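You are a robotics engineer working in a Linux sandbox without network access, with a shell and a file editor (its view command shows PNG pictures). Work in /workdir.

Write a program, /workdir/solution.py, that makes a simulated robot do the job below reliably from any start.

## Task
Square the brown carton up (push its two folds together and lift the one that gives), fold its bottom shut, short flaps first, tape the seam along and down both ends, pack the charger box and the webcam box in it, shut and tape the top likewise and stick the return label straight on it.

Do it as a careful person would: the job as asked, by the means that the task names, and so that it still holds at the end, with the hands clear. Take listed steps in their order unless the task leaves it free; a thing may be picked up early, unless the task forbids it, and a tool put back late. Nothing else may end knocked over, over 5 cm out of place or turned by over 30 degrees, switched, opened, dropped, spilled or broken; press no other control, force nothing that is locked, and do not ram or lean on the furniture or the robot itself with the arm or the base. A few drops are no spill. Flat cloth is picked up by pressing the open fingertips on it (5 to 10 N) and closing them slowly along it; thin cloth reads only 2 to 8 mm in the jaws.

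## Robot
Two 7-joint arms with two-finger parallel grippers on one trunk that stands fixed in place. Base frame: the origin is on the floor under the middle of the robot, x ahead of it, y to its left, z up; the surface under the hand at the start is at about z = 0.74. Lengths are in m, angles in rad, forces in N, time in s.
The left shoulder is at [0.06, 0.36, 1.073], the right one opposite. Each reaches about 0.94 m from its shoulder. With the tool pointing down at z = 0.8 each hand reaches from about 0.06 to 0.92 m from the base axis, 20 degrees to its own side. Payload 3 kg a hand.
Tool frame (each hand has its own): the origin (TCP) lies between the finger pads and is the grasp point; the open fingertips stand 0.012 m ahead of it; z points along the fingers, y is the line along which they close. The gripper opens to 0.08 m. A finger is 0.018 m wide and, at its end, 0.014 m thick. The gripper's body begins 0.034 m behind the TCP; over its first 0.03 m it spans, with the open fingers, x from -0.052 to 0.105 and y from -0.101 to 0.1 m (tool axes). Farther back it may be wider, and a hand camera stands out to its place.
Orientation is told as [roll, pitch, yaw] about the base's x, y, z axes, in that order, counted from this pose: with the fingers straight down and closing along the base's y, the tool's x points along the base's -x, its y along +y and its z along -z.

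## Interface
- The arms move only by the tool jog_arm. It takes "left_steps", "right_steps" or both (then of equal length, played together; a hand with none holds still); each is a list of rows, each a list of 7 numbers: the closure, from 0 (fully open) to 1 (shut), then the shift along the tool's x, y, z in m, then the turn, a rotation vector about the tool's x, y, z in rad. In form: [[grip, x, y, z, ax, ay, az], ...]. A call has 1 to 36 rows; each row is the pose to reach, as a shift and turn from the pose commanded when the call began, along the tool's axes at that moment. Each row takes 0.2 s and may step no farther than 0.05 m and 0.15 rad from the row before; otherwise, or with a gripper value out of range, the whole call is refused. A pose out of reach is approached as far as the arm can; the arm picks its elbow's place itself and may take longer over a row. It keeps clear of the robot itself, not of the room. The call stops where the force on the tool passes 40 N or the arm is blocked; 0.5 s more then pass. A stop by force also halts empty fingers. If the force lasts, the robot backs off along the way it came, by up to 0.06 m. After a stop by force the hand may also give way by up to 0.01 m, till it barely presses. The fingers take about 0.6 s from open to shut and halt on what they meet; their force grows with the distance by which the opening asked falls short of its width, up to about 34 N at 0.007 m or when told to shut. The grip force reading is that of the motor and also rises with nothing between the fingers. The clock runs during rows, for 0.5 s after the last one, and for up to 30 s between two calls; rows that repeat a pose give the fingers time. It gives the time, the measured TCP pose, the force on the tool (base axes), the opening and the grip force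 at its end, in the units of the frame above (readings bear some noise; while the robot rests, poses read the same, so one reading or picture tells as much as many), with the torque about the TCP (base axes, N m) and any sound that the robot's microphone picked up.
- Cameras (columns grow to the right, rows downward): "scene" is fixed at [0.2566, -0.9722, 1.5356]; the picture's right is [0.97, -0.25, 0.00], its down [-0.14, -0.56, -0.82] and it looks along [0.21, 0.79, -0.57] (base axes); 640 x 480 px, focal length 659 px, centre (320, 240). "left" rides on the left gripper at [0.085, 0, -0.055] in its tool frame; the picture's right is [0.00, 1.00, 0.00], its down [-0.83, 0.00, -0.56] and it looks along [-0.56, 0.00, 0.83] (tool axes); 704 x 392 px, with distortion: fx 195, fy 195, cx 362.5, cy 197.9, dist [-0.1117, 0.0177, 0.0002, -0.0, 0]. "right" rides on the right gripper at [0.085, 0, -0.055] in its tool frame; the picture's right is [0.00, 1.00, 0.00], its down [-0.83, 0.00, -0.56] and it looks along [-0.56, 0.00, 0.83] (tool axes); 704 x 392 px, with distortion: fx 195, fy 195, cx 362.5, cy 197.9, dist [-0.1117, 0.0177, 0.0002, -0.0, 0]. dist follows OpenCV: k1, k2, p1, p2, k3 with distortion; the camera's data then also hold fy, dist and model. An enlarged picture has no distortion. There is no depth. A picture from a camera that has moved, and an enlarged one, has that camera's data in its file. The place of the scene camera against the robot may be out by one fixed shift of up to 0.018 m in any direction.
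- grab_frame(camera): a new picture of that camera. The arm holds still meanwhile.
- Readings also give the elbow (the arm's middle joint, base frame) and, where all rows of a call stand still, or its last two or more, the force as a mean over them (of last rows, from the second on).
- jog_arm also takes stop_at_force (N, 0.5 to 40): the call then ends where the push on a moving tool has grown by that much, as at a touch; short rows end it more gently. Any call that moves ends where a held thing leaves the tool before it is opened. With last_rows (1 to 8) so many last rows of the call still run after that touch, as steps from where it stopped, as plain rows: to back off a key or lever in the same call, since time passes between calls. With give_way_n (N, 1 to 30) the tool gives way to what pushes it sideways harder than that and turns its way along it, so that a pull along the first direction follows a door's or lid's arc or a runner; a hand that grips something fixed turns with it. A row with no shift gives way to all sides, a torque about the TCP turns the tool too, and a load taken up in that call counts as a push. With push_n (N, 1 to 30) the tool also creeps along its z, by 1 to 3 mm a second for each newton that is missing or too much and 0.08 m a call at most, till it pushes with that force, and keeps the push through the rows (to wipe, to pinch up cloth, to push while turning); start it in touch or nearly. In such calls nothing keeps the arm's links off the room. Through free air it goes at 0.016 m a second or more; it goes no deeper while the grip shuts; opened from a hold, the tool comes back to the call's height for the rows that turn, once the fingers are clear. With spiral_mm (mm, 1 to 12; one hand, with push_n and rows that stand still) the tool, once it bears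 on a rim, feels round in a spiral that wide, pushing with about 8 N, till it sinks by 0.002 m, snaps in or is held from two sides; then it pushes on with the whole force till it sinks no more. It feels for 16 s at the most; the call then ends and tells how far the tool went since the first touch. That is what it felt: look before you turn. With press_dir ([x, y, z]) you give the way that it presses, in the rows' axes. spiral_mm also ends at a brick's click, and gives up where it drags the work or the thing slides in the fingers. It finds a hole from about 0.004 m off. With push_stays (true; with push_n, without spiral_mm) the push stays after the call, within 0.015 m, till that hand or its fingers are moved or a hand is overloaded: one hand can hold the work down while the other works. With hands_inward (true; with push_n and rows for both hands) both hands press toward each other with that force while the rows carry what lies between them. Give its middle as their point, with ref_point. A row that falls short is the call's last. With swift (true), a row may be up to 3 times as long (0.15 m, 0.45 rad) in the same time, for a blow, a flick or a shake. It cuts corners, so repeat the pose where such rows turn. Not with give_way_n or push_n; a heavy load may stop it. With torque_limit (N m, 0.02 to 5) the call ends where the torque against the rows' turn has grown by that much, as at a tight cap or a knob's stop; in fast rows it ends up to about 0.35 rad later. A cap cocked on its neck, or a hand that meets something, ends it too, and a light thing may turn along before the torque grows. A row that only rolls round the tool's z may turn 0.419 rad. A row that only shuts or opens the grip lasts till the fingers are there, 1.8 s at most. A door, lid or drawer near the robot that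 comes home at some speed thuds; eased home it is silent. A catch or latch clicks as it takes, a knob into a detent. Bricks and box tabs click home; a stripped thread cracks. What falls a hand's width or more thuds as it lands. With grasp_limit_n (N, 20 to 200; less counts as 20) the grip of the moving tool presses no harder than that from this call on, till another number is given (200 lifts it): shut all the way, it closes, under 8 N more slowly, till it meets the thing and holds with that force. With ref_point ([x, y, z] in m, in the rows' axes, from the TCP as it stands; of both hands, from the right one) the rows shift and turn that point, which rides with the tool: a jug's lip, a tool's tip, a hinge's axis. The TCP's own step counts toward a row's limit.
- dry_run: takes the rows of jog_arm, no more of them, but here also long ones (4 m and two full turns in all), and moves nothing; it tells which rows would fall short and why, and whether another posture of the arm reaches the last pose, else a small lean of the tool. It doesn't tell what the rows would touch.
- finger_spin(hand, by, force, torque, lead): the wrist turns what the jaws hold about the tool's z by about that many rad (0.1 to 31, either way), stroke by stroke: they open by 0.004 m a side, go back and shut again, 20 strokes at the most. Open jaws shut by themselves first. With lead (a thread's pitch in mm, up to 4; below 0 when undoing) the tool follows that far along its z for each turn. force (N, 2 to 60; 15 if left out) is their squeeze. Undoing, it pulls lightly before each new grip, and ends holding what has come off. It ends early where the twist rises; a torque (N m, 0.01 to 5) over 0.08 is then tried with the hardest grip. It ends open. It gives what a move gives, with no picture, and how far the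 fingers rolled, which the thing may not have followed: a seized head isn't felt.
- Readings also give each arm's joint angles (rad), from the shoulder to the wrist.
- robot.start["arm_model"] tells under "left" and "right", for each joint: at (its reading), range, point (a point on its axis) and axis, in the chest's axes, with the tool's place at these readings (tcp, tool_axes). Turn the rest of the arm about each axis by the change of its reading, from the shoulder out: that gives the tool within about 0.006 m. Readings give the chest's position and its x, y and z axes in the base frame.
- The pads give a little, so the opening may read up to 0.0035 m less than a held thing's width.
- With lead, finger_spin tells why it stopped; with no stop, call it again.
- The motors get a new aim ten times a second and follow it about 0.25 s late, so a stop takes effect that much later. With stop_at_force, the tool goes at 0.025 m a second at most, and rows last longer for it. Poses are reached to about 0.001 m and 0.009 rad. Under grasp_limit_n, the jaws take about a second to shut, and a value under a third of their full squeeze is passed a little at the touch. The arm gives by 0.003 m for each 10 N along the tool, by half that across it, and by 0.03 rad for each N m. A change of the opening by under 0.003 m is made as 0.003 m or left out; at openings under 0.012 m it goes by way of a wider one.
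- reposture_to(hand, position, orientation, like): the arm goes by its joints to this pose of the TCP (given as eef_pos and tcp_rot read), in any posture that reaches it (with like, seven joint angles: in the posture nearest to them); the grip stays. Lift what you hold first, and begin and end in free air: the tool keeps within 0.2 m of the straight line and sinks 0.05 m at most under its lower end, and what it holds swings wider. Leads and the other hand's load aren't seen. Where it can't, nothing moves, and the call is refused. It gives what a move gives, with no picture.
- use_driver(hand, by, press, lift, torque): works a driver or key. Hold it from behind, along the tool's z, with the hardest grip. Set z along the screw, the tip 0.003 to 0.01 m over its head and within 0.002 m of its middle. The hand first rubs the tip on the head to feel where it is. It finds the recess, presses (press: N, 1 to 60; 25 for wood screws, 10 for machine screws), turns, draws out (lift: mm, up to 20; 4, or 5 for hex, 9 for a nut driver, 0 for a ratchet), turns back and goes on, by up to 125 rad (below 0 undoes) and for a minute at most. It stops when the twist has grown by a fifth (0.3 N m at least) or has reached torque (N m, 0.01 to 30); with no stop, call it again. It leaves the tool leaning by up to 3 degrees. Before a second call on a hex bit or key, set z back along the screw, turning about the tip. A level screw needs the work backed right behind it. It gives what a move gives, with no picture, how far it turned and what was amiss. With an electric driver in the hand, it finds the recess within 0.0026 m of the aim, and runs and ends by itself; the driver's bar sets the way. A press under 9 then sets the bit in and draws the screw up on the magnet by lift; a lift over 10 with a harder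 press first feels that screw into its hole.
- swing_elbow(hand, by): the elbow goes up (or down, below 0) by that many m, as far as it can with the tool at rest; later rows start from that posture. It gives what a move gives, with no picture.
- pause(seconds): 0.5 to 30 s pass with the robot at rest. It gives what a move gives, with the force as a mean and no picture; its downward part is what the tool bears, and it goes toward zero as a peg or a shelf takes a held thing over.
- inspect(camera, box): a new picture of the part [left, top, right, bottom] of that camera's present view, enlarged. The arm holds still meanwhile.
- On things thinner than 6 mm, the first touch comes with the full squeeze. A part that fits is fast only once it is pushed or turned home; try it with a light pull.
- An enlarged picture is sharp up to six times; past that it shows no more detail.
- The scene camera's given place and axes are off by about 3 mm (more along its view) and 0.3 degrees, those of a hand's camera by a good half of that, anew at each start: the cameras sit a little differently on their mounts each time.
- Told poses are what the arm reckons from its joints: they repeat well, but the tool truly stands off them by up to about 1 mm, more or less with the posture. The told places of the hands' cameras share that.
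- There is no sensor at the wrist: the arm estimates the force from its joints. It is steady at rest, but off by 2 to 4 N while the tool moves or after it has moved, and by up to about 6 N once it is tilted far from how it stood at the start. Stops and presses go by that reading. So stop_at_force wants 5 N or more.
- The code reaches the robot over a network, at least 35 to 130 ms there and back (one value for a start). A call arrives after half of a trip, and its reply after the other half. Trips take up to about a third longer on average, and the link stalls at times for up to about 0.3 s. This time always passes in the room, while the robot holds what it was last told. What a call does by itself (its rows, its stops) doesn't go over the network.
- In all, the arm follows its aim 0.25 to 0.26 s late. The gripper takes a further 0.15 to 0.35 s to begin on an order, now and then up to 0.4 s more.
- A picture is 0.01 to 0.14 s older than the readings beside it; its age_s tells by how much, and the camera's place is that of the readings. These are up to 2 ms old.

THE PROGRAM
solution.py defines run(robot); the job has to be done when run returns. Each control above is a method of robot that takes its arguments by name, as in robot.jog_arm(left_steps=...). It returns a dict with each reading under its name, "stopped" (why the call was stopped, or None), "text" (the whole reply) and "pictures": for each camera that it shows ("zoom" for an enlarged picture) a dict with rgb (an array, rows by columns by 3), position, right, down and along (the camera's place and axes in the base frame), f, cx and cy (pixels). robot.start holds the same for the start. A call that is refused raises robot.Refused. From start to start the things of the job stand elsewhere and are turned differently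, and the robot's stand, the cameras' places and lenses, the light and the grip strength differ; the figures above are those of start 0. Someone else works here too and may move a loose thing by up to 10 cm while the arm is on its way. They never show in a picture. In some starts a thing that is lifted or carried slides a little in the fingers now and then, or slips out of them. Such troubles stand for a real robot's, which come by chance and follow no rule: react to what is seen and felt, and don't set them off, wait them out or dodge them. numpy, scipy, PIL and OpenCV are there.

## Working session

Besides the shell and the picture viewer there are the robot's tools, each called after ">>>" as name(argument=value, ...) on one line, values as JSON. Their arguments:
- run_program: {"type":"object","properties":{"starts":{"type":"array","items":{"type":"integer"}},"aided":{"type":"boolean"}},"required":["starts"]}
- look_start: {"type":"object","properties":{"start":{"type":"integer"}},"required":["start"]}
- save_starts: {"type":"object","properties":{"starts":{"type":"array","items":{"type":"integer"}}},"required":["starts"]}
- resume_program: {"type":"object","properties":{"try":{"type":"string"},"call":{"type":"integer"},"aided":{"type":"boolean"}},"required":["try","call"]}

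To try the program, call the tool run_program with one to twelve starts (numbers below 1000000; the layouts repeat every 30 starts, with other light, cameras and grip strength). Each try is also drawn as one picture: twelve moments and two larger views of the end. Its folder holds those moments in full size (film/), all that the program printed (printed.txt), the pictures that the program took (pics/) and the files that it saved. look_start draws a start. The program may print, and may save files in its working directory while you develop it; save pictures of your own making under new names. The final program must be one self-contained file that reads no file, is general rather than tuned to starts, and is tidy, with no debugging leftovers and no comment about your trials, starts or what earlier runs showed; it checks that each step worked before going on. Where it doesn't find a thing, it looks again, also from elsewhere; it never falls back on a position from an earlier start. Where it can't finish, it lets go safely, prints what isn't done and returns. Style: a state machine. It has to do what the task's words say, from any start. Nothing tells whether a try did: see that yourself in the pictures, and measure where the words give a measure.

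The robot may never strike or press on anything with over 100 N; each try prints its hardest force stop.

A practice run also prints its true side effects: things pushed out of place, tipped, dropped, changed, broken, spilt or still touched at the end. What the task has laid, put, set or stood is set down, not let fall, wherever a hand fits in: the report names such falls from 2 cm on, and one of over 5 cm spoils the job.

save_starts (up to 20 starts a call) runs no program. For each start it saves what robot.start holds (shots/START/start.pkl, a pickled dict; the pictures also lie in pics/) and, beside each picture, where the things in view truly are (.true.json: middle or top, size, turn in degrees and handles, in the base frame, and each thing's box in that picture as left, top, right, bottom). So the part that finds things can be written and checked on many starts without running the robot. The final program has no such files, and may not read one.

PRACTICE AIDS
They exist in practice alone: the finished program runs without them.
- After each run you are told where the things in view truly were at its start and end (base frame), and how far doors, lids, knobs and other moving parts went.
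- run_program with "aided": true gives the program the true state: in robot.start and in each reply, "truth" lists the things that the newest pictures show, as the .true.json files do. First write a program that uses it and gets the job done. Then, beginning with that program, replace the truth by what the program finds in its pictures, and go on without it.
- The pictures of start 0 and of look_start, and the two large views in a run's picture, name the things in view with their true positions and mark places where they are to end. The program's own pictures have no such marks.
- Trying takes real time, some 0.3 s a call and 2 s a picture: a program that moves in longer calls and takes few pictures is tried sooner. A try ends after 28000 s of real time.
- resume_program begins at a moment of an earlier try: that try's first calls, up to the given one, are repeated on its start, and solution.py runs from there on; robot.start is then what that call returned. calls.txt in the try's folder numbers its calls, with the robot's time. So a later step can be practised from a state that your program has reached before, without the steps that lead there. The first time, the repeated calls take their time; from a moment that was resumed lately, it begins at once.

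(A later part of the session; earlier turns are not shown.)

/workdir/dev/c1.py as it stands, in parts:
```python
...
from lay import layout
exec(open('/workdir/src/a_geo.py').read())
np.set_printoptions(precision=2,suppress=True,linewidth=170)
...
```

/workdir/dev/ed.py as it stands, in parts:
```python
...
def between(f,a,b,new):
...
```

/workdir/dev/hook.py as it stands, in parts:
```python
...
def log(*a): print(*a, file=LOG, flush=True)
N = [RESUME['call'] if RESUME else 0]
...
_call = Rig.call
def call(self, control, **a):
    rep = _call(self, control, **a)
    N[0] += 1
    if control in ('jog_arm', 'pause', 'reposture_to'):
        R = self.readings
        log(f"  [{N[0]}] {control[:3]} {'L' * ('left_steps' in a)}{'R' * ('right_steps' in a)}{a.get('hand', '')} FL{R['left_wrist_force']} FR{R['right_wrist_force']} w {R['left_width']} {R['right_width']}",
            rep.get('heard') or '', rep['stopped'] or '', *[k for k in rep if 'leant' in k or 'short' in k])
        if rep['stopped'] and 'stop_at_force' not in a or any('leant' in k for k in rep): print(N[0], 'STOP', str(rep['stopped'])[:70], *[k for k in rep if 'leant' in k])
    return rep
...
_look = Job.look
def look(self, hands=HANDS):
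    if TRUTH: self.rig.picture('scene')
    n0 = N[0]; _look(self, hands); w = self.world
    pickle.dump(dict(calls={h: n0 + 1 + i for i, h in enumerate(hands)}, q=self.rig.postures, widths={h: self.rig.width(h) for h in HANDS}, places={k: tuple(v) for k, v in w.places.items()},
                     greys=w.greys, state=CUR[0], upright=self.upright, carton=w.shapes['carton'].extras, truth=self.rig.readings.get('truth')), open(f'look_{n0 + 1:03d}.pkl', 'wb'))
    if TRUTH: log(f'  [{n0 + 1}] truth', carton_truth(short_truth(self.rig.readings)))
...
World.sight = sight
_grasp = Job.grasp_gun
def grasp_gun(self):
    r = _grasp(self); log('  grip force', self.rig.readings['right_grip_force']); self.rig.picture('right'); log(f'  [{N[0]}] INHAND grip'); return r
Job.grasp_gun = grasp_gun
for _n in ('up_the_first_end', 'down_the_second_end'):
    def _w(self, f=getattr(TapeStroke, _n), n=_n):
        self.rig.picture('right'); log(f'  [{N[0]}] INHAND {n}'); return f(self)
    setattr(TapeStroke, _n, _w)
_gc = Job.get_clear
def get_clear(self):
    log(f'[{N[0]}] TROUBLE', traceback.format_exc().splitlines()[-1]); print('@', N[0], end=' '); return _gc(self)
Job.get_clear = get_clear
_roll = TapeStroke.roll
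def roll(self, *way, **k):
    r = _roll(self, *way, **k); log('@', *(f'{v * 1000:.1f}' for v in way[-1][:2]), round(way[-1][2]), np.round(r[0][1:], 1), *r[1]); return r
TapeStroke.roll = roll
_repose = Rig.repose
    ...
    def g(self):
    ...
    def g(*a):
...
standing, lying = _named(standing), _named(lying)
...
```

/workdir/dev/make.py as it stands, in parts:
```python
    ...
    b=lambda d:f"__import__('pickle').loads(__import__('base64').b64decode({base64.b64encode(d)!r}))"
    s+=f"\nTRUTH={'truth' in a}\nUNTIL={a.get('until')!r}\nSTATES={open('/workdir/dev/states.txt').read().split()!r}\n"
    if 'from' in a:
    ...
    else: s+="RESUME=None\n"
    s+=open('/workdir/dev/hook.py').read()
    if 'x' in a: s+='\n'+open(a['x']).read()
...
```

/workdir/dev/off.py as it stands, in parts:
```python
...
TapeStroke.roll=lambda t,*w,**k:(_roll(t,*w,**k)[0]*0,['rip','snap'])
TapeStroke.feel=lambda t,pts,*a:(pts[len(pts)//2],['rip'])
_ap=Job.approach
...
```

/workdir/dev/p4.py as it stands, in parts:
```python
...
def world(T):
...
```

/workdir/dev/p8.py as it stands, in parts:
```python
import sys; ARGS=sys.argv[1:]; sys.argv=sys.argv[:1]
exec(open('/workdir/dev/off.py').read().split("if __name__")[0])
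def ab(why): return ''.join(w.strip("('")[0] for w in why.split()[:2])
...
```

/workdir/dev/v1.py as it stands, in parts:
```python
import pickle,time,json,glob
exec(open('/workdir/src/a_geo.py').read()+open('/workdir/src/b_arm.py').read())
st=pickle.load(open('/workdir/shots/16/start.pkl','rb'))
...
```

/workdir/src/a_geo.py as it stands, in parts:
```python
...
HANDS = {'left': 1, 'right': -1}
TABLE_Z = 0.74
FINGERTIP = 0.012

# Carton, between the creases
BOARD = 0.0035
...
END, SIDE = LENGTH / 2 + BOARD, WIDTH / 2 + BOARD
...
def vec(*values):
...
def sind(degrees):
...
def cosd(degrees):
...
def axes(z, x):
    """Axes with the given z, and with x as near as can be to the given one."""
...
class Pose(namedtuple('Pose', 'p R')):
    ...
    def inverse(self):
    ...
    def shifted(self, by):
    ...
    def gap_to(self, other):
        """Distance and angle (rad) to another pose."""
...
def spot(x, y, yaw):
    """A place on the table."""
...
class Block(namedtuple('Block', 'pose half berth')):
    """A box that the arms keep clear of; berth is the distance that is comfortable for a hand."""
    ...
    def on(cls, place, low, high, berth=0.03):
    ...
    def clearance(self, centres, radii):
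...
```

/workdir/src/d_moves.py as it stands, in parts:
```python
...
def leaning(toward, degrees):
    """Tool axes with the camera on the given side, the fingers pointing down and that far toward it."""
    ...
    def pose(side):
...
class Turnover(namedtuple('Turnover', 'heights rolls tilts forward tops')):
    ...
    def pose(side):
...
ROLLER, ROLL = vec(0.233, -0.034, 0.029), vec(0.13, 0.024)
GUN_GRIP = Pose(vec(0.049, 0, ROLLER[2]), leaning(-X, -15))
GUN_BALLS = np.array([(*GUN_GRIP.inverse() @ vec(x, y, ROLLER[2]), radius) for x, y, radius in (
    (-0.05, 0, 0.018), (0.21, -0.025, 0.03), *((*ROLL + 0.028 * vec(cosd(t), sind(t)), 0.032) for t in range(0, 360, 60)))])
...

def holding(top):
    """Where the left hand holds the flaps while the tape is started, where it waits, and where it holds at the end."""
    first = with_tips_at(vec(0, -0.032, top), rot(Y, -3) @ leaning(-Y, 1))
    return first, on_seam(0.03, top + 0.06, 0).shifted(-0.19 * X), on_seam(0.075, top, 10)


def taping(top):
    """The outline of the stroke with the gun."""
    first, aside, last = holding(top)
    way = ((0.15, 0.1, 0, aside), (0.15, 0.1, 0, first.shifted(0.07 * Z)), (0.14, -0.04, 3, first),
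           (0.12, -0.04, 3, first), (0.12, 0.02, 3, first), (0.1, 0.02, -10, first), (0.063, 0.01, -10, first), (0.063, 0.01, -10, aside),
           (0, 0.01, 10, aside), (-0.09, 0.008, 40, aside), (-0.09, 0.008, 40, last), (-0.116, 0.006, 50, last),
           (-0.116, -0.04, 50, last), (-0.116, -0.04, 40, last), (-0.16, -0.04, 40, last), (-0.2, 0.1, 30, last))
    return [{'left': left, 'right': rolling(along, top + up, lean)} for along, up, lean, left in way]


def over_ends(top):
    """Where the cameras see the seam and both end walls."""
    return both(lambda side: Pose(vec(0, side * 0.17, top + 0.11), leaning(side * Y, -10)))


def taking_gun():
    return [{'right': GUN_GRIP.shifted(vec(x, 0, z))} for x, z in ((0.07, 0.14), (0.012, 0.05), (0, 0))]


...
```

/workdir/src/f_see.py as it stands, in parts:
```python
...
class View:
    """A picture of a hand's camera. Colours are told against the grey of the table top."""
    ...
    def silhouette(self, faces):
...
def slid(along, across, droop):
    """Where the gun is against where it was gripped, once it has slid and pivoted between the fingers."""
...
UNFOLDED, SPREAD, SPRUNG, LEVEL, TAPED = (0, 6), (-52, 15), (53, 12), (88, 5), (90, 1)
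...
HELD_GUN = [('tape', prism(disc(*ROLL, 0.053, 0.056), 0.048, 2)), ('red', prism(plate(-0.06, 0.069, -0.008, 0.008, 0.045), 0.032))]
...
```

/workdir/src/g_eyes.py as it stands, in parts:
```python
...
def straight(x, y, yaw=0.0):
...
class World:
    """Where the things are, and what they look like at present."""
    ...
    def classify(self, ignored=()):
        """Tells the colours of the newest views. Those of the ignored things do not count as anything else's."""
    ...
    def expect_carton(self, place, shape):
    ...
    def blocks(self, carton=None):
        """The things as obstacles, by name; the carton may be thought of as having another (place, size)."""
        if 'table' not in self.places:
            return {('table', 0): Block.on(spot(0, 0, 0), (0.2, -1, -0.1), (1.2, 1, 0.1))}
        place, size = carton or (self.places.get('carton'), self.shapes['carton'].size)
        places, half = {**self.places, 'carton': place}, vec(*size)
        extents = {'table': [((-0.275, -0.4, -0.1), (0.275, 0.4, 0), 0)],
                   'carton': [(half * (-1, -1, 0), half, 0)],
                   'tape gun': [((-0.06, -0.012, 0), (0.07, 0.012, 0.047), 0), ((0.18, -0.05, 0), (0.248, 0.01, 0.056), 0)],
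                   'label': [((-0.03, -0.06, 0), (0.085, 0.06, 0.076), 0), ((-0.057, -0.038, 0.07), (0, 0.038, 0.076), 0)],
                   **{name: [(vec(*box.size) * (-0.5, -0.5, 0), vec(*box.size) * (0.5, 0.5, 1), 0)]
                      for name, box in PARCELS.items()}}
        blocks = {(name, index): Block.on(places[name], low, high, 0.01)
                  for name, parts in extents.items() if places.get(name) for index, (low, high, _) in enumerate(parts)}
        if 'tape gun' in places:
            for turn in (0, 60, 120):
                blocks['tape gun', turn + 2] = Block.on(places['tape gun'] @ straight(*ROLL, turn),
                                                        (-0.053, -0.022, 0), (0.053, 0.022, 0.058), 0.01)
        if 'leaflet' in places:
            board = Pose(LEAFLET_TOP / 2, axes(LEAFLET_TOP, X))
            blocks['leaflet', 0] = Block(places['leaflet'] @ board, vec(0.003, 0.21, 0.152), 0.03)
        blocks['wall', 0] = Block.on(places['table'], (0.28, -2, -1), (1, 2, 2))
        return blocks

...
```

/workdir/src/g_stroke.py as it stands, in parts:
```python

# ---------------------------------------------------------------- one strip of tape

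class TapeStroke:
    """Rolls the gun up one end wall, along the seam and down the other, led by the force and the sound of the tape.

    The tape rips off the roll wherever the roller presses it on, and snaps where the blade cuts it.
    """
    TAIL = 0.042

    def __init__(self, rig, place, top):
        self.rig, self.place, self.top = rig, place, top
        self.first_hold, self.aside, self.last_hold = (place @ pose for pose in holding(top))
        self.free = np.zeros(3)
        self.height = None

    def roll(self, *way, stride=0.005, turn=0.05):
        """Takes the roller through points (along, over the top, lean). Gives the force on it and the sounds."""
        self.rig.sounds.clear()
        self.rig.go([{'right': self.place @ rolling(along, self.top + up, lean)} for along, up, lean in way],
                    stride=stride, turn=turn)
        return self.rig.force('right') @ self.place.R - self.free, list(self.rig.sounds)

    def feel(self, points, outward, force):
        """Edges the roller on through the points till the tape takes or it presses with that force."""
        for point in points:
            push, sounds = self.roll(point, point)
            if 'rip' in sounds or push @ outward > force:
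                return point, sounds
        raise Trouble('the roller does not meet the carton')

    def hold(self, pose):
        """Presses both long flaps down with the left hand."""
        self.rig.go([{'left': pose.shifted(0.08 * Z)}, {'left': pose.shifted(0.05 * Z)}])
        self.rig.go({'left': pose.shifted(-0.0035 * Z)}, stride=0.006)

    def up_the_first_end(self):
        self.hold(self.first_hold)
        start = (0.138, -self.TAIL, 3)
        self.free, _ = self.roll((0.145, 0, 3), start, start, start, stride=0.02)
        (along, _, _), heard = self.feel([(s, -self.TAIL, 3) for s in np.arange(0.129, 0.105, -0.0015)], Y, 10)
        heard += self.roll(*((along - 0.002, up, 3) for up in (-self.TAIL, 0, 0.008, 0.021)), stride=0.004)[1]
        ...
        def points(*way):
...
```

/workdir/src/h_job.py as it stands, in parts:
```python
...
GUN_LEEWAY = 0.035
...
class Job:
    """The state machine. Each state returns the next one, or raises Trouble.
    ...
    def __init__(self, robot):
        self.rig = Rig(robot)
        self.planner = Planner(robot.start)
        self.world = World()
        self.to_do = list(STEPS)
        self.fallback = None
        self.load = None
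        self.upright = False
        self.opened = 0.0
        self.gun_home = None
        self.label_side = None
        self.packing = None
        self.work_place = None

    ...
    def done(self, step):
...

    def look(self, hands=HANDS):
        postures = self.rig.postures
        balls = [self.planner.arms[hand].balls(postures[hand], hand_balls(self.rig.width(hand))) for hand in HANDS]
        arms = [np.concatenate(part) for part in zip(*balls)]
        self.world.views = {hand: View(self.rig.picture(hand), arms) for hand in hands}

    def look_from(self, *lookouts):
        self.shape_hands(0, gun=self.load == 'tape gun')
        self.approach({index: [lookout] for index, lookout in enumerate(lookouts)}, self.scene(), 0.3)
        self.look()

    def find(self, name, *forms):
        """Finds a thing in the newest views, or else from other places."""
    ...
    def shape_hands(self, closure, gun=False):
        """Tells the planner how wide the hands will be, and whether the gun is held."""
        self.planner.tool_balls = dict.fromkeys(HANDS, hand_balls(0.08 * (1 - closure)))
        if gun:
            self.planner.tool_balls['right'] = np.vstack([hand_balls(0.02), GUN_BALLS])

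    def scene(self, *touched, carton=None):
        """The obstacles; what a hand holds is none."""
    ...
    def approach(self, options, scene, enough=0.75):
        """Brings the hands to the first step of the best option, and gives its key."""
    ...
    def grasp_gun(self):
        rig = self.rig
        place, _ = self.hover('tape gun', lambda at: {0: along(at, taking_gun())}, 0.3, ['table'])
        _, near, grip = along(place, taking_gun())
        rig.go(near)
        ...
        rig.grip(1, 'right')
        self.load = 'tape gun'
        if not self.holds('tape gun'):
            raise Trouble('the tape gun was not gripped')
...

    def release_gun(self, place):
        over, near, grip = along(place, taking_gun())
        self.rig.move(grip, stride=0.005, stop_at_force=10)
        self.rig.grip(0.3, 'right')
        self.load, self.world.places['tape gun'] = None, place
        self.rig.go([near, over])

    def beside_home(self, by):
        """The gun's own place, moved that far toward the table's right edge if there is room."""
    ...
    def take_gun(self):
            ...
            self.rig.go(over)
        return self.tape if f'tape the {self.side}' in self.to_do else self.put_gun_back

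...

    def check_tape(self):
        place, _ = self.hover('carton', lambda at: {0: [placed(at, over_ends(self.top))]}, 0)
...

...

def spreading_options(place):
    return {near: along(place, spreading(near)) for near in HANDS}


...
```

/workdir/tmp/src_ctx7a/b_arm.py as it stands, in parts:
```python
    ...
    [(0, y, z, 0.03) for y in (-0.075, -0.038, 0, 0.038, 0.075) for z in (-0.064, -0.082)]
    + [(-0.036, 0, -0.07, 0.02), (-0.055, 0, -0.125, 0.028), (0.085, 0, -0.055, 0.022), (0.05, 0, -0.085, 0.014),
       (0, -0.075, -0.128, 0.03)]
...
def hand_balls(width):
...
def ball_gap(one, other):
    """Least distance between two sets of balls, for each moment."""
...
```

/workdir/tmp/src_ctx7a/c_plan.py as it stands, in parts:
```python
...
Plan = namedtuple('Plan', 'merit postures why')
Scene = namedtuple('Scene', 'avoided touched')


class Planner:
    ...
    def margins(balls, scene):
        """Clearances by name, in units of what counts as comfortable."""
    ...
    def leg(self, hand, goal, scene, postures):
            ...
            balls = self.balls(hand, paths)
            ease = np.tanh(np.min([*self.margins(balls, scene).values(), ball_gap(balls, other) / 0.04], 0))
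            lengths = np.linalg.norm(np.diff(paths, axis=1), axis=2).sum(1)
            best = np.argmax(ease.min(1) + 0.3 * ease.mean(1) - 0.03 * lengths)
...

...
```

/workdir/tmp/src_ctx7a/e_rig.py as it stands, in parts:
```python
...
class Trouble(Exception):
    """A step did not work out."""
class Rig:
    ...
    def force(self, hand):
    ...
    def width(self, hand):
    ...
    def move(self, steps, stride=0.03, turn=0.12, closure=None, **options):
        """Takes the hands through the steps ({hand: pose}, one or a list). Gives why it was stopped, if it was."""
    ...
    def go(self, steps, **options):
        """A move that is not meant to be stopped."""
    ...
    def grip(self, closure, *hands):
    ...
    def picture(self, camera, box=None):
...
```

```bash
cd /workdir; python - <<'E'
import sys; sys.path.insert(0,'dev'); from ed import *
between('src/d_moves.py',"GUN_BALLS = np.array","def holding(top)",'''TAIL, FAR_LEAN = 0.042, 77


def gun_balls(grip):
    """Balls that cover the gun, in the frame of the hand that has that grip on it."""
    roll = [(*ROLL + 0.028 * vec(cosd(angle), sind(angle)), 0.032) for angle in range(0, 360, 60)]
    return np.array([(*grip.inverse() @ vec(x, y, ROLLER[2]), radius)
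                     for x, y, radius in [(-0.05, 0, 0.018), (0.21, -0.025, 0.03), *roll]])


def rolling(along, height, lean):
    """The gun with its roller on the seam's plane and its handle leaning the way it goes (-y)."""
    R = axes(X, sind(lean) * Y - cosd(lean) * Z)
    return Pose(vec(0, along, height) - R @ ROLLER, R)


def showing_gun(top, along, lean):
    """The left camera looks at the edge of the gun in the right hand, and then down on the carton."""
    gun, R = rolling(along, top + 0.08, lean), leaning(Y, lean - 60)
    left = Pose(gun @ vec(0.13, 0.24, ROLLER[2]) - R @ HAND_CAMERA, R)
    return [{'left': pose, 'right': gun @ GUN_GRIP} for pose in (left, Pose(vec(0, 0.05, top + 0.22), leaning(Y, 0)))]


''')
between('src/d_moves.py',"def taping(top)","def over_ends",'''def taping(top, grip=GUN_GRIP):
    """The outline of the stroke with the gun."""
    first, aside, last = holding(top)
    way = ((0.15, 0.1, 0, aside), (0.15, 0.1, 0, first.shifted(0.07 * Z)), (0.14, -TAIL, 3, first), (0.12, -TAIL, 3, first),
           (0.12, 0.02, 3, first), (0.1, 0.02, -10, first), (0.063, 0.01, -10, first), (0.063, 0.01, -10, aside),
           (0, 0.01, 10, aside), (-0.09, 0.008, 40, aside), (-0.09, 0.008, 40, last), (-0.134, -0.01, 50, last),
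           (-0.13, -0.01, FAR_LEAN, last), (-0.12, -TAIL, FAR_LEAN, last), (-0.12, -TAIL, 40, last), (-0.16, -TAIL, 40, last),
           (-0.18, 0.1, 30, last))
    return [{'left': left, 'right': rolling(along, top + up, lean) @ grip} for along, up, lean, left in way]


''')
sub('src/d_moves.py','''def taking_gun():
    return [{'right': GUN_GRIP.shifted(''','''def taking_gun(grip=GUN_GRIP):
    return [{'right': grip.shifted(''')
sub('src/a_geo.py',"FINGERTIP = 0.012\n","FINGERTIP = 0.012\nHAND_CAMERA = np.array([0.085, 0, -0.055])\n")
sub('src/b_arm.py',"(0.085, 0, -0.055, 0.022)","(*HAND_CAMERA, 0.022)")
open('src/g_stroke.py','w').write('''

# ---------------------------------------------------------------- one strip of tape

class TapeStroke:
    """Rolls the gun up one end wall, along the seam and down the other, led by the force and the sound of the tape.

    The tape rips off the roll wherever the roller presses it on, and snaps where the blade cuts it. The roller's
    points are told as (along the carton, over its top, lean of the handle).
    """

    def __init__(self, rig, place, top, grip):
        self.rig, self.place, self.top, self.grip = rig, place, top, grip
        self.first_hold, self.aside, self.last_hold = (place @ pose for pose in holding(top))
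        self.point = vec(0.15, 0.1, 0)
        self.free = np.zeros(3)
        self.height = None

    def run(self):
        try:
            self.up_the_first_end()
            self.along_the_seam()
            self.down_the_second_end()
            self.cut()
        finally:
            self.lift_off()

    def roll(self, *way, stride=0.005, turn=0.05):
        """Takes the roller through the points. Gives the force on it and the sounds."""
        self.rig.sounds.clear()
        self.point = vec(*way[-1])
        self.rig.go([{'right': self.place @ rolling(along, self.top + up, lean) @ self.grip} for along, up, lean in way],
                    stride=stride, turn=turn)
        return self.rig.force('right') @ self.place.R - self.free, list(self.rig.sounds)

    def press(self, point, inward, reach, force):
        """Rolls to a point, and edges on from there till the tape takes or the roller presses with that force.

        Tells whether the tape took.
        """
        for depth in np.arange(0, reach + 0.0005, 0.001):
            push, sounds = self.roll(*[vec(*point) + depth * vec(*inward[1:], 0)] * 2)
            if 'snap' in sounds:
                raise Trouble('the tape has torn')
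            if 'rip' in sounds or -push @ inward > force:
                break
        return 'rip' in sounds

    def hold(self, pose):
        """Presses both long flaps down with the left hand."""
        self.rig.go([{'left': pose.shifted(0.08 * Z)}, {'left': pose.shifted(0.05 * Z)}])
        self.rig.go({'left': pose.shifted(-0.0035 * Z)}, stride=0.006)

    def up_the_first_end(self):
        self.hold(self.first_hold)
        self.free, _ = self.roll((0.145, 0, 3), *[(0.138, -TAIL, 3)] * 3, stride=0.02)
        if not self.press((0.129, -TAIL, 3), -Y, 0.022, 12):
            raise Trouble('the tape does not take on the end wall')
        wall = self.point[0]
        for up in (-0.026, -0.011):
            self.press((self.point[0] - 0.0005, up, 3), -Y, 0.003, 9)
        self.roll(*((self.point[0], up, 3) for up in (0, 0.008, 0.021)), stride=0.004)
        self.roll((0.1, 0.021, -10))
        self.place = self.place @ straight(0, wall - 0.119)

    def along_the_seam(self):
        self.press((0.1, 0.018, -10), -Z, 0.016, 5.5)
        height, misses = self.point[1], 0
        for along in np.arange(0.082, -0.09, -0.0185):
            if 0.03 < along < 0.05:
                self.rig.go([{'left': self.first_hold.shifted(0.04 * Z)}, {'left': self.aside}])
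            lean = np.interp(along, (-0.085, 0.063), (38, -10))
            misses += not self.press((along, height - give(lean), lean), -Z, 0.002, 7)
            height = self.point[1] + give(lean) + 0.001 * ((self.rig.force('right') - self.free)[2] > 10)
            if misses > 3:
                raise Trouble('the tape does not take on the seam')
        self.hold(self.last_hold)
        self.roll((-0.108, height - give(48), 48))
        self.height = height - 0.011

    def down_the_second_end(self):
        level = self.height
        clear = (-0.134, level - 0.01, FAR_LEAN)
        self.roll((-0.117, level + 0.0075, 50), (-0.124, level + 0.003, 50), (-0.134, level - 0.01, 50))
        self.free += self.roll(clear, clear, clear, turn=0.08)[0]
        self.press((-0.13, *clear[1:]), Y, 0.018, 8)
        for depth in (0.025, TAIL - 0.001):
            self.press((self.point[0] + 0.0005, level - depth, FAR_LEAN), Y, 0.003, 9)

    def cut(self):
        """Raises the handle till the blade meets the tape."""
        wall, up, _ = self.point
        self.roll((wall - 0.002, up, FAR_LEAN), (wall - 0.002, up, 50), turn=0.08)
        for step in range(8):
            if 'snap' in self.roll((wall - 0.002 + 0.0008 * step, up, 48 - 2 * step))[1]:
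                return
        raise Trouble('the tape was not cut')

    def lift_off(self):
        """Takes the roller off the carton while the left hand still holds it, and then that hand."""
        along, up, lean = self.point
        if abs(along) > END:
            along = math.copysign(0.16, along)
            self.roll((along, up, lean))
        self.roll((along, 0.1, lean), stride=0.02)
        self.rig.go({'left': self.rig.aim['left'].shifted(0.1 * Z)})


def give(lean):
    """How much lower the roller has to be told to press as hard as at the start: the wrist gives with the lever."""
    return np.interp(lean, (-10, 10, 25, 50), (0, -0.0004, 0.0004, 0.003))
''')
H='src/h_job.py'
sub(H,"        self.gun_home = None\n","        self.gun_home = None\n        self.gun_grip = GUN_GRIP\n")
between(H,"    def look(self","    def look_from",'''    def look(self, hands=HANDS, at_gun=False):
        """Takes new views, in which the arms and the held gun count for nothing. The gun blinds the right camera."""
        postures, tools = self.rig.postures, {hand: hand_balls(self.rig.width(hand)) for hand in HANDS}
        if self.load == 'tape gun':
            hands = ['left']
            tools['right'] = np.vstack([tools['right'], *([] if at_gun else [gun_balls(self.gun_grip)])])
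        balls = [self.planner.arms[hand].balls(postures[hand], tools[hand]) for hand in HANDS]
        arms = [np.concatenate(part) for part in zip(*balls)]
        self.world.views = {hand: View(self.rig.picture(hand), arms) for hand in hands}

''')
sub(H,"np.vstack([hand_balls(0.02), GUN_BALLS])","np.vstack([hand_balls(0.02), gun_balls(self.gun_grip)])")
sub(H,"""        self.load = 'tape gun'
        if not self.holds""","""        self.load, self.gun_grip = 'tape gun', GUN_GRIP
        if not self.holds""")
sub(H,"""        over, near, grip = along(place, taking_gun())
        self.rig.move(grip, stride=0.005, stop_at_force=10)
        self.rig.grip(0.3, 'right')
        self.load, self.world.places['tape gun'] = None, place""","""        over, near, grip = along(place, taking_gun(self.gun_grip))
        self.rig.move(grip, stride=0.005, stop_at_force=10)
        self.rig.grip(0.3, 'right')
        self.load, self.gun_grip, self.world.places['tape gun'] = None, GUN_GRIP, place""")
between(H,"        return self.tape if f'tape","    def check_tape",'''        return self.check_grip if f'tape the {self.side}' in self.to_do else self.put_gun_back

    def check_grip(self):
        """Measures how the gun sits in the fingers and, with the same camera, where the seam is."""
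        self.fallback = self.take_gun
        options = showing_options(self.world.places['carton'], self.top)
        self.shape_hands(0, gun=True)
        _, over_carton = options[self.approach(options, self.scene())]
        self.rig.grip(0, 'left')
        self.look(at_gun=True)
        self.world.classify()
        slip, share = locate_held_gun(self.world.views['left'], self.rig.pose('right') @ GUN_GRIP.inverse())
        if share < 0.35:
            self.fallback = self.put_gun_back
            raise Trouble('the tape gun does not sit in the fingers as it should')
        self.gun_grip = slip.inverse() @ GUN_GRIP
        self.rig.go(over_carton)
        self.look()
        self.find('carton')
        return self.tape

    def tape(self):
        rig, top, place = self.rig, self.top, self.world.places['carton']
        self.fallback = self.take_gun
        self.shape_hands(0.35, gun=True)
        self.approach({0: along(place, taping(top, self.gun_grip))}, self.scene('carton'))
        rig.grip(0.35, 'left')
        self.look()
        far, angle = self.find('carton').gap_to(place)
        if far > 0.012 or angle > 0.07:
            raise Trouble('the carton has been moved')
        stroke = TapeStroke(rig, place, top, self.gun_grip)
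        stroke.run()
        self.world.expect_carton(stroke.place, standing(self.upright, TAPED, TAPED))
        self.done(f'tape the {self.side}')
        return self.put_gun_back

    def put_gun_back(self):
        self.fallback = self.take_gun
        self.shape_hands(0.35, gun=True)
        leeways = (0, GUN_LEEWAY / 2, GUN_LEEWAY) if self.upright else (GUN_LEEWAY, 0)
        options = {by: along(self.beside_home(by), taking_gun(self.gun_grip)) for by in leeways}
        leeway = self.approach(options, self.scene('table', 'tape gun'), 0.25)
        self.rig.go(options[leeway][1])
        self.release_gun(self.beside_home(leeway))
        return self.check_tape

''')
sub(H,"def spreading_options(place):",'''def showing_options(place, top):
    return {way: along(place, showing_gun(top, *way)) for way in ((-0.12, 60), (-0.08, 45), (-0.12, 30), (-0.02, 30))}


def spreading_options(place):''')
sub('src/g_eyes.py',"""        blocks['wall', 0] =""","""        blocks['trunk', 0] = Block.on(spot(0, 0, 0), (-0.025, -0.025, 0.2), (0.025, 0.025, 0.61))
        blocks['wall', 0] =""")
sub('dev/states.txt','take_gun tape','take_gun check_grip tape')
K='dev/hook.py'
sub(K,"def look(self, hands=HANDS):","def look(self, hands=HANDS, **k):")
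sub(K,"n0 = N[0]; _look(self, hands); w = self.world","n0 = N[0]; _look(self, hands, **k); w = self.world; hands = list(w.views)")
between(K,"_grasp = Job.grasp_gun","_gc = Job.get_clear",'''_grasp = Job.grasp_gun
def grasp_gun(self):
    r = _grasp(self); log('  grip force', self.rig.readings['right_grip_force'], self.rig.width('right')); return r
Job.grasp_gun = grasp_gun
_lhg = locate_held_gun
def locate_held_gun(view, gripped):
    s, m = _lhg(view, gripped); g = [t for t in RIG[0].readings.get('truth') or [] if 'gun' in t['name']]
    f = lambda v: np.round(v * 1e3)
    log(f'  [{N[0]}] held gun m={m:.2f} roller', f(s @ ROLLER - ROLLER), 'c', f(s @ vec(.092, .018, .029)), 'h', f(s @ vec(0, 0, .029)),
        *(['true c', f(gripped.inverse() @ vec(*g[0]['centre'])), 'h', f(gripped.inverse() @ vec(*g[0]['handles'][0]))] if g else []))
    im = np.clip(view.rgb[:, :, ::-1], 0, 255).astype(np.uint8).copy()
    for k, fa in HELD_GUN: cv2.drawContours(im, cv2.findContours(view.silhouette(gripped @ s @ fa), cv2.RETR_LIST, cv2.CHAIN_APPROX_NONE)[0], -1, (0, 255, 0), 1)
    cv2.imwrite(f'spy_{N[0]:03d}_gun.jpg', im)
    return s, m
RIG = [None]
''')
sub(K,"    rep = _call(self, control, **a)\n","    rep = _call(self, control, **a); RIG[0] = self\n")
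sub(K,"np.round(r[0][1:], 1), *r[1]); return r","np.round(r[0][1:], 1), *r[1], *[f'w{self.rig.width(\"right\") * 1e3:.1f}'] * (self.rig.width('right') > 0.02205)); return r")
O='dev/off.py'
sub(O,"TapeStroke.feel=lambda t,pts,*a:(pts[len(pts)//2],['rip'])","""def _press(t,point,inward,reach,force): t.roll(vec(*point)+reach/2*vec(*inward[1:],0)*(reach>0.01)); return True
TapeStroke.press=_press
locate_held_gun=lambda *a:(slid(0,0,float(os.environ.get('DROOP',0))),1)
World.classify=lambda w,*a:w.views.update(left=None)""")
E
tail -12 dev/off.py; time OMP_NUM_THREADS=1 python dev/off.py 1 4 5 17
```

```text
    TRUE=world_of(n); OUT.clear(); t=time.time(); job=Job(Fake(n)); state=job.survey; f=lambda p:f'{p.p[0]:.2f},{p.p[1]:.2f},{p.yaw:.0f}'
    try:
        while state:
            CUR[0]=state.__name__; old=job.world.places.get('carton'); state=state(); new=job.world.places.get('carton')
            if CUR[0]=='move_gun_aside': OUT.append('GUN')
            if CUR[0] in('make_room','stand_up','carry','turn_over','shove') and old.gap_to(new)[0]>0.005: OUT.append(f'{CUR[0][:2]}>{f(new)}')
    except Trouble as e: OUT.append(f'TROUBLE {CUR[0]} {e} '+str([(f.name,f.line or f.lineno) for f in __import__('traceback').extract_tb(e.__traceback__)[1:]])+str(job.rig.postures))
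    return f'{n:2d} T{f(TRUE["table"])} {time.time()-t:.0f}s '+' '.join(OUT)
if __name__=='__main__':
    from multiprocessing import Pool
    with Pool(2) as p:
        for r in p.imap(one,[int(a) for a in sys.argv[1:]] or range(30)): print(r,flush=True)
 1 T0.57,-0.23,0 90s ma>0.51,-0.18,-10 st>0.46,-0.15,0 ca>0.44,-0.27,-40 tu>0.46,-0.15,0 ca>0.42,-0.31,-40 take_box=0.12(left carton) fold_short=0.39(right own arm) check_tape=-0.49(right trunk) TROUBLE check_tape the arms have no room (right ('trunk', 0)) [('check_tape', 1860), ('hover', 1477), ('ap', 'return _ap(j,options,scene,*a)'), ('approach', 1464)]{'left': array([-0.09, -0.65, -0.17,  2.42, -0.11,  1.37, -0.21]), 'right': array([ 1.11,  0.73, -1.5 ,  2.45,  1.31,  0.9 , -1.59])}
 4 T0.52,-0.18,0 59s GUN st>0.48,-0.14,0 ca>0.39,-0.26,-40 fold_short=0.16(right joint li) tape=0.17(left joint lim) check_tape=-0.87(right trunk) TROUBLE check_tape the arms have no room (right ('trunk', 0)) [('check_tape', 1860), ('hover', 1477), ('ap', 'return _ap(j,options,scene,*a)'), ('approach', 1464)]{'left': array([-0.09, -0.65, -0.17,  2.42, -0.11,  1.37, -0.21]), 'right': array([ 1.04, -0.81, -1.59,  2.61, -1.21,  0.67,  0.25])}
 5 T0.52,-0.23,0 123s GUN ma>0.41,-0.23,16 st>0.48,-0.15,0 ca>0.39,-0.31,-40 fold_short=0.27(right joint li) tape=0.21(left joint lim) check_tape=0.25(right joint li) tu>0.41,-0.15,0 ca>0.39,-0.31,-24 take_box=0.12(left carton) tape=0.14(right leaflet) check_tape=0.32(right joint li) take_label=0.13(left joint lim) check_label=0.32(right joint li)
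17 T0.52,-0.13,0 72s GUN ma>0.41,-0.14,1 TROUBLE stand_up there is no place to work on the carton [('stand_up', 1680), ('choose_work_place', 1586)]{'left': array([ 0.52, -0.35,  0.13,  2.1 ,  0.04,  1.38,  0.63]), 'right': array([-0.2 , -0.65,  0.11,  2.34,  0.07,  1.44, -0.13])}
real	3m1.797s
user	5m37.898s
sys	0m2.340s
```

```bash
cd /workdir; python - <<'E'
import sys; sys.path.insert(0,'dev'); from ed import *
sub('src/g_eyes.py',"""        blocks['trunk', 0] = Block.on(spot(0, 0, 0), (-0.025, -0.025, 0.2), (0.025, 0.025, 0.61))
""","")
sub('src/c_plan.py',"Scene = namedtuple('Scene', 'avoided touched')\n","Scene = namedtuple('Scene', 'avoided touched')\nMAST = Block.on(spot(0, 0, 0), (-0.03, -0.03, 0.2), (0.03, 0.03, 0.65))\n")
sub('src/c_plan.py',"""            ease = np.tanh(np.min([*self.margins(balls, scene).values(), ball_gap(balls, other) / 0.04], 0))
""","""            mast = 0.25 + np.maximum(MAST.clearance(*balls) / 0.06 + 0.3, 0)
            ease = np.tanh(np.min([*self.margins(balls, scene).values(), ball_gap(balls, other) / 0.04, mast], 0))
""")
E
python dev/make.py truth until=turn_over; (OMP_NUM_THREADS=1 python dev/off.py 17 1 4 5 9 8 > /tmp/off1.txt 2>&1 &)
```

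```text
(no output)
```

>>> run_program(starts=[34,35,47,33], aided=true)

```text
start 34: the program ran to its end; ended at 485 s after 297 calls; force stops 0; side effects: none; picture: runs/064_start34/film.png
truly, at the start (base frame, m): brown carton middle [0.464, -0.105, 0.742], turned -95.0 degrees; charger box middle [0.355, 0.106, 0.758], turned 99.0 degrees; brown carton inside top [0.42, -0.101, 0.818], turned -95.0 degrees; webcam box middle [0.509, 0.124, 0.76], turned -123.0 degrees; return label middle [0.625, 0.132, 0.815], turned -86.0 degrees; label feeder middle [0.651, 0.133, 0.777], turned -86.0 degrees; carton leaflet middle [0.709, -0.182, 0.882], turned -91.0 degrees; brown carton back top flap middle [0.541, -0.261, 0.751], turned to 0.0 degrees (shut 90.0, open 0.0); brown carton back wall middle [0.452, -0.254, 0.751], turned to 178.0 degrees (shut 90.0, open 0.0); brown carton front top flap middle [0.553, -0.112, 0.742], turned to 0.0 degrees (shut 90.0, open 0.0); brown carton left top flap middle [0.552, -0.077, 0.748], turned to 0.0 degrees (shut 90.0, open 0.0); brown carton left wall middle [0.467, -0.07, 0.748], turned to 2.0 degrees (shut 90.0, open 0.0); brown carton right wall middle [0.449, -0.289, 0.744], turned to 2.0 degrees (shut 90.0, open 0.0); brown carton back bottom flap middle [0.364, -0.247, 0.751], turned to 0.0 degrees (shut 90.0, open 0.0); brown carton front bottom flap middle [0.376, -0.097, 0.742], turned to 0.0 degrees (shut 90.0, open 0.0); brown carton left bottom flap middle [0.383, -0.063, 0.748], turned to 0.0 degrees (shut 90.0, open 0.0)
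truly, at the end (base frame, m): brown carton middle [0.329, -0.117, 0.866], turned -116.0 degrees; charger box middle [0.355, 0.106, 0.758], turned 99.0 degrees; brown carton inside top [0.398, -0.15, 0.911], turned -116.0 degrees; webcam box middle [0.509, 0.124, 0.76], turned -123.0 degrees; return label middle [0.625, 0.132, 0.815], turned -86.0 degrees; brown carton right bottom flap middle [0.366, -0.221, 0.908], turned to 97.5 degrees (shut 90.0, open 0.0); brown carton right wall middle [0.349, -0.254, 0.866], turned to 87.4 degrees (shut 90.0, open 0.0); brown carton back bottom flap middle [0.43, -0.173, 0.917], turned to 90.3 degrees (shut 90.0, open 0.0); red tape gun middle [0.448, -0.472, 0.769], turned 9.0 degrees; brown carton back wall middle [0.465, -0.19, 0.866], turned to 92.6 degrees (shut 90.0, open 0.0); brown carton front bottom flap middle [0.364, -0.134, 0.917], turned to 90.3 degrees (shut 90.0, open 0.0); brown carton right top flap middle [0.348, -0.254, 0.782], turned to 0.0 degrees (shut 90.0, open 0.0)
truly, parts that move: brown carton back top flap turns from 90 (shut) to 0 (open) degrees: 0 at the start, -0.1 to 1.5 on the way, 1 at the end; brown carton back wall turns from 90 (shut) to 0 (open) degrees: 178 at the start, 46.2 to 178 on the way, 92.6 at the end; brown carton front top flap turns from 90 (shut) to 0 (open) degrees: 0 at the start, -0.4 to 1.4 on the way, 0.3 at the end; brown carton left top flap turns from 90 (shut) to 0 (open) degrees: 0 at the start, 0 to 0 on the way, 0 at the end; brown carton left wall turns from 90 (shut) to 0 (open) degrees: 2 at the start, 2 to 133.8 on the way, 87.4 at the end; brown carton right wall turns from 90 (shut) to 0 (open) degrees: 2 at the start, 2 to 133.8 on the way, 87.4 at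 the end; brown carton back bottom flap turns from 90 (shut) to 0 (open) degrees: 0 at the start, -1.6 to 90.5 on the way, 90.3 at the end; brown carton front bottom flap turns from 90 (shut) to 0 (open) degrees: 0 at the start, -1.5 to 90.4 on the way, 90.3 at the end
8 not seen table 0.55
110 not seen webcam box 0.55
Not done: pack the charger box, pack the webcam box, fold the top, tape the top, put the tape gun back, stick the label
end 297 turn_over 398s

start 35: the program ran to its end; ended at 519 s after 297 calls; force stops 0; side effects: none; picture: runs/064_start35/film.png
truly, at the start (base frame, m): brown carton middle [0.37, -0.147, 0.742], turned -75.0 degrees; charger box middle [0.34, 0.059, 0.758], turned 79.0 degrees; brown carton inside top [0.327, -0.159, 0.818], turned -75.0 degrees; webcam box middle [0.477, 0.07, 0.76], turned -173.0 degrees; return label middle [0.615, 0.084, 0.815], turned -108.0 degrees; label feeder middle [0.639, 0.076, 0.777], turned -108.0 degrees; carton leaflet middle [0.705, -0.298, 0.882], turned -88.0 degrees; red tape gun middle [0.447, -0.479, 0.769], turned 0.0 degrees; brown carton back top flap middle [0.495, -0.268, 0.751], turned to 0.0 degrees (shut 90.0, open 0.0); brown carton back wall middle [0.409, -0.292, 0.751], turned to 178.0 degrees (shut 90.0, open 0.0); brown carton left top flap middle [0.443, -0.091, 0.748], turned to 0.0 degrees (shut 90.0, open 0.0); brown carton front top flap middle [0.456, -0.124, 0.742], turned to 0.0 degrees (shut 90.0, open 0.0); brown carton back bottom flap middle [0.323, -0.315, 0.751], turned to 0.0 degrees (shut 90.0, open 0.0); brown carton left wall middle [0.361, -0.113, 0.748], turned to 2.0 degrees (shut 90.0, open 0.0)
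truly, at the end (base frame, m): brown carton middle [0.294, -0.143, 0.866], turned -107.0 degrees; charger box middle [0.34, 0.059, 0.758], turned 79.0 degrees; brown carton inside top [0.368, -0.166, 0.911], turned -107.0 degrees; webcam box middle [0.477, 0.07, 0.76], turned -173.0 degrees; return label middle [0.615, 0.084, 0.815], turned -108.0 degrees; brown carton right bottom flap middle [0.347, -0.239, 0.908], turned to 98.5 degrees (shut 90.0, open 0.0); brown carton right wall middle [0.335, -0.275, 0.866], turned to 88.0 degrees (shut 90.0, open 0.0); brown carton back bottom flap middle [0.403, -0.182, 0.917], turned to 90.3 degrees (shut 90.0, open 0.0); red tape gun middle [0.447, -0.514, 0.769], turned 2.0 degrees; brown carton front bottom flap middle [0.331, -0.154, 0.917], turned to 90.3 degrees (shut 90.0, open 0.0); brown carton back wall middle [0.44, -0.193, 0.866], turned to 92.0 degrees (shut 90.0, open 0.0); brown carton right top flap middle [0.335, -0.275, 0.782], turned to 0.0 degrees (shut 90.0, open 0.0)
truly, parts that move: brown carton back top flap turns from 90 (shut) to 0 (open) degrees: 0 at the start, 0 to 1.4 on the way, 0.8 at the end; brown carton back wall turns from 90 (shut) to 0 (open) degrees: 178 at the start, 45.6 to 178 on the way, 92 at the end; brown carton left top flap turns from 90 (shut) to 0 (open) degrees: 0 at the start, 0 to 0 on the way, 0 at the end; brown carton front top flap turns from 90 (shut) to 0 (open) degrees: 0 at the start, -0.4 to 1.2 on the way, 0.9 at the end; brown carton back bottom flap turns from 90 (shut) to 0 (open) degrees: 0 at the start, -1.5 to 90.6 on the way, 90.3 at the end; brown carton left wall turns from 90 (shut) to 0 (open) degrees: 2 at the start, 2 to 134.4 on the way, 88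 at the end; brown carton front bottom flap turns from 90 (shut) to 0 (open) degrees: 0 at the start, -1.5 to 90.4 on the way, 90.3 at the end; brown carton left bottom flap turns from 90 (shut) to 0 (open) degrees: 0 at the start, 0 to 143.3 on the way, 90 at the end
8 not seen table 0.47
Not done: pack the charger box, pack the webcam box, fold the top, tape the top, put the tape gun back, stick the label
end 297 turn_over 439s

start 47: the program ran to its end; ended at 140 s after 119 calls; force stops 0; side effects: none; picture: runs/064_start47/film.png
truly, at the start (base frame, m): brown carton middle [0.385, -0.066, 0.742], turned -89.0 degrees; charger box middle [0.392, 0.166, 0.758], turned -79.0 degrees; brown carton inside top [0.341, -0.067, 0.818], turned -89.0 degrees; webcam box middle [0.482, 0.139, 0.76], turned 79.0 degrees; return label middle [0.624, 0.162, 0.815], turned -78.0 degrees; carton leaflet middle [0.71, -0.134, 0.882], turned -91.0 degrees; label feeder middle [0.649, 0.168, 0.777], turned -78.0 degrees; brown carton back top flap middle [0.477, -0.214, 0.751], turned to 0.0 degrees (shut 90.0, open 0.0); brown carton front top flap middle [0.474, -0.064, 0.742], turned to 0.0 degrees (shut 90.0, open 0.0); brown carton left top flap middle [0.47, -0.029, 0.748], turned to 0.0 degrees (shut 90.0, open 0.0); brown carton back wall middle [0.388, -0.216, 0.751], turned to 178.0 degrees (shut 90.0, open 0.0); red tape gun middle [0.43, -0.41, 0.769], turned 4.0 degrees; brown carton left wall middle [0.385, -0.031, 0.748], turned to 2.0 degrees (shut 90.0, open 0.0); brown carton back bottom flap middle [0.3, -0.217, 0.751], turned to 0.0 degrees (shut 90.0, open 0.0)
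truly, at the end (base frame, m): brown carton middle [0.385, -0.066, 0.742], turned -89.0 degrees; charger box middle [0.392, 0.166, 0.758], turned -79.0 degrees; brown carton inside top [0.341, -0.067, 0.818], turned -89.0 degrees; webcam box middle [0.482, 0.139, 0.76], turned 79.0 degrees; return label middle [0.624, 0.162, 0.815], turned -78.0 degrees; red tape gun middle [0.43, -0.41, 0.769], turned 4.0 degrees
truly, parts that move: brown carton back top flap turns from 90 (shut) to 0 (open) degrees: 0 at the start, 0 to 0 on the way, 0 at the end; brown carton front top flap turns from 90 (shut) to 0 (open) degrees: 0 at the start, 0 to 0 on the way, 0 at the end; brown carton left top flap turns from 90 (shut) to 0 (open) degrees: 0 at the start, 0 to 0 on the way, 0 at the end; brown carton back wall turns from 90 (shut) to 0 (open) degrees: 178 at the start, 178 to 178 on the way, 178 at the end; brown carton left wall turns from 90 (shut) to 0 (open) degrees: 2 at the start, 2 to 2 on the way, 2 at the end; brown carton back bottom flap turns from 90 (shut) to 0 (open) degrees: 0 at the start, 0 to 0 on the way, 0 at the end; brown carton front bottom flap turns from 90 (shut) to 0 (open) degrees: 0 at the start, 0 to 0 on the way, 0 at the end; brown carton left bottom flap turns from 90 (shut) to 0 (open) degrees: 0 at the start, 0 to 0 on the way, 0 at the end
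8 not seen table 0.37
8 not seen tape gun 0.0
16 not seen tape gun 0.0
24 not seen tape gun 0.0
32 not seen tape gun 0.0
survey: the tape gun was not found
@ 32 41 not seen table 0.38
41 not seen tape gun 0.44
49 not seen tape gun 0.42
move_gun_aside: the tape gun was not gripped
@ 68 move_gun_aside: the tape gun was not gripped
@ 81 move_gun_aside: the tape gun was not gripped
@ 94 move_gun_aside: the tape gun was not gripped
@ 111 Not done: square the carton, fold the bottom, tape the bottom, pack the charger box, pack the webcam box, fold the top, tape the top, put the tape gun back, stick the label
end 119 move_gun_aside 105s

start 33: the program ran to its end; ended at 511 s after 302 calls; force stops 0; side effects: none; picture: runs/064_start33/film.png
truly, at the start (base frame, m): brown carton middle [0.512, -0.016, 0.742], turned -101.0 degrees; charger box middle [0.372, 0.227, 0.758], turned 146.0 degrees; brown carton inside top [0.469, -0.007, 0.818], turned -101.0 degrees; webcam box middle [0.534, 0.265, 0.76], turned -33.0 degrees; return label middle [0.65, 0.235, 0.815], turned -90.0 degrees; label feeder middle [0.676, 0.235, 0.777], turned -90.0 degrees; brown carton front bottom flap middle [0.425, 0.002, 0.742], turned to 0.0 degrees (shut 90.0, open 0.0); brown carton back bottom flap middle [0.396, -0.145, 0.751], turned to 0.0 degrees (shut 90.0, open 0.0); brown carton left bottom flap middle [0.436, 0.035, 0.748], turned to 0.0 degrees (shut 90.0, open 0.0); brown carton back wall middle [0.483, -0.163, 0.751], turned to 178.0 degrees (shut 90.0, open 0.0); brown carton left wall middle [0.519, 0.019, 0.748], turned to 2.0 degrees (shut 90.0, open 0.0); brown carton right bottom flap middle [0.393, -0.18, 0.744], turned to -0.0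 degrees (shut 90.0, open 0.0); brown carton right wall middle [0.476, -0.197, 0.744], turned to 2.0 degrees (shut 90.0, open 0.0); brown carton left top flap middle [0.603, 0.002, 0.748], turned to 0.0 degrees (shut 90.0, open 0.0); brown carton front top flap middle [0.599, -0.033, 0.742], turned to 0.0 degrees (shut 90.0, open 0.0); brown carton back top flap middle [0.57, -0.18, 0.751], turned to 0.0 degrees (shut 90.0, open 0.0)
truly, at the end (base frame, m): brown carton middle [0.354, -0.087, 0.866], turned -115.0 degrees; charger box middle [0.372, 0.227, 0.758], turned 146.0 degrees; brown carton inside top [0.424, -0.119, 0.911], turned -115.0 degrees; webcam box middle [0.534, 0.265, 0.76], turned -33.0 degrees; return label middle [0.65, 0.235, 0.815], turned -90.0 degrees; brown carton right bottom flap middle [0.392, -0.19, 0.909], turned to 97.1 degrees (shut 90.0, open 0.0); brown carton right wall middle [0.374, -0.223, 0.866], turned to 87.5 degrees (shut 90.0, open 0.0); brown carton back bottom flap middle [0.456, -0.142, 0.917], turned to 90.3 degrees (shut 90.0, open 0.0); red tape gun middle [0.504, -0.41, 0.769], turned 4.0 degrees; brown carton back wall middle [0.49, -0.158, 0.866], turned to 92.5 degrees (shut 90.0, open 0.0); brown carton front bottom flap middle [0.389, -0.103, 0.917], turned to 90.3 degrees (shut 90.0, open 0.0)
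truly, parts that move: brown carton front bottom flap turns from 90 (shut) to 0 (open) degrees: 0 at the start, -1.4 to 90.4 on the way, 90.3 at the end; brown carton back bottom flap turns from 90 (shut) to 0 (open) degrees: 0 at the start, -2.4 to 90.5 on the way, 90.3 at the end; brown carton left bottom flap turns from 90 (shut) to 0 (open) degrees: 0 at the start, 0 to 143.9 on the way, 90 at the end; brown carton back wall turns from 90 (shut) to 0 (open) degrees: 178 at the start, 45 to 178 on the way, 92.5 at the end; brown carton left wall turns from 90 (shut) to 0 (open) degrees: 2 at the start, 2 to 135 on the way, 87.5 at the end; brown carton right bottom flap turns from 90 (shut) to 0 (open) degrees: -0 at the start, -0 to 159.8 on the way, 97.1 at the end; brown carton right wall turns from 90 (shut) to 0 (open) degrees: 2 at the start, 2 to 135 on the way, 87.5 at the end; brown carton left top flap turns from 90 (shut) to 0 (open) degrees: 0 at the start, 0 to 0 on the way, 0 at the end
8 not seen table 0.54
tape: the carton has been moved
@ 189 Not done: pack the charger box, pack the webcam box, fold the top, tape the top, put the tape gun back, stick the label
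end 302 turn_over 438s
```

```bash
cd /workdir; cut -c1-420 /tmp/off1.txt
```

```text
17 T0.52,-0.13,0 54s ma>0.39,-0.12,1 st>0.48,-0.13,0 ca>0.39,-0.18,-24 tu>0.37,-0.13,0 ca>0.37,-0.07,-8
 1 T0.57,-0.23,0 44s ma>0.51,-0.18,-10 st>0.46,-0.15,0 ca>0.42,-0.20,-24 tu>0.46,-0.15,0 ca>0.38,-0.20,-8
 4 T0.52,-0.18,0 69s ma>0.46,-0.17,-5 st>0.48,-0.18,0 ca>0.39,-0.15,-16 tu>0.45,-0.14,0 ca>0.39,-0.22,-16 check_tape=0.34(right joint li) check_label=0.34(right joint li)
 5 T0.52,-0.23,0 77s ma>0.46,-0.20,-8 ca>0.37,-0.17,-16 tu>0.41,-0.15,0 ca>0.37,-0.17,-8 check_tape=0.37(right joint li) take_label=0.13(left joint lim) check_label=0.37(right joint li)
 9 T0.52,-0.13,-0 59s st>0.48,-0.13,-0 ca>0.39,-0.18,-16 tu>0.41,-0.13,-0 ca>0.39,-0.21,-8 take_box=0.00(left label)
 8 T0.57,-0.18,0 48s ma>0.54,-0.18,-1 st>0.46,-0.14,0 ca>0.40,-0.15,-16 tu>0.46,-0.14,0 ca>0.40,-0.22,-16 take_box=-0.18(left label) TROUBLE take_box the arms have no room (left ('label', 1)) [('take_box', 1874), ('hover', 1478), ('ap', 'return _ap(j,options,scene,*a)'), ('approach', 1465)]{'left': array([ 1.46,  0.65, -0.63,  1.41,  0.48,  1.36,  0.49]), 'right': array([-0.09, -0.65, -0.17,  2.42, -0.11,  1.37, -0.2
```

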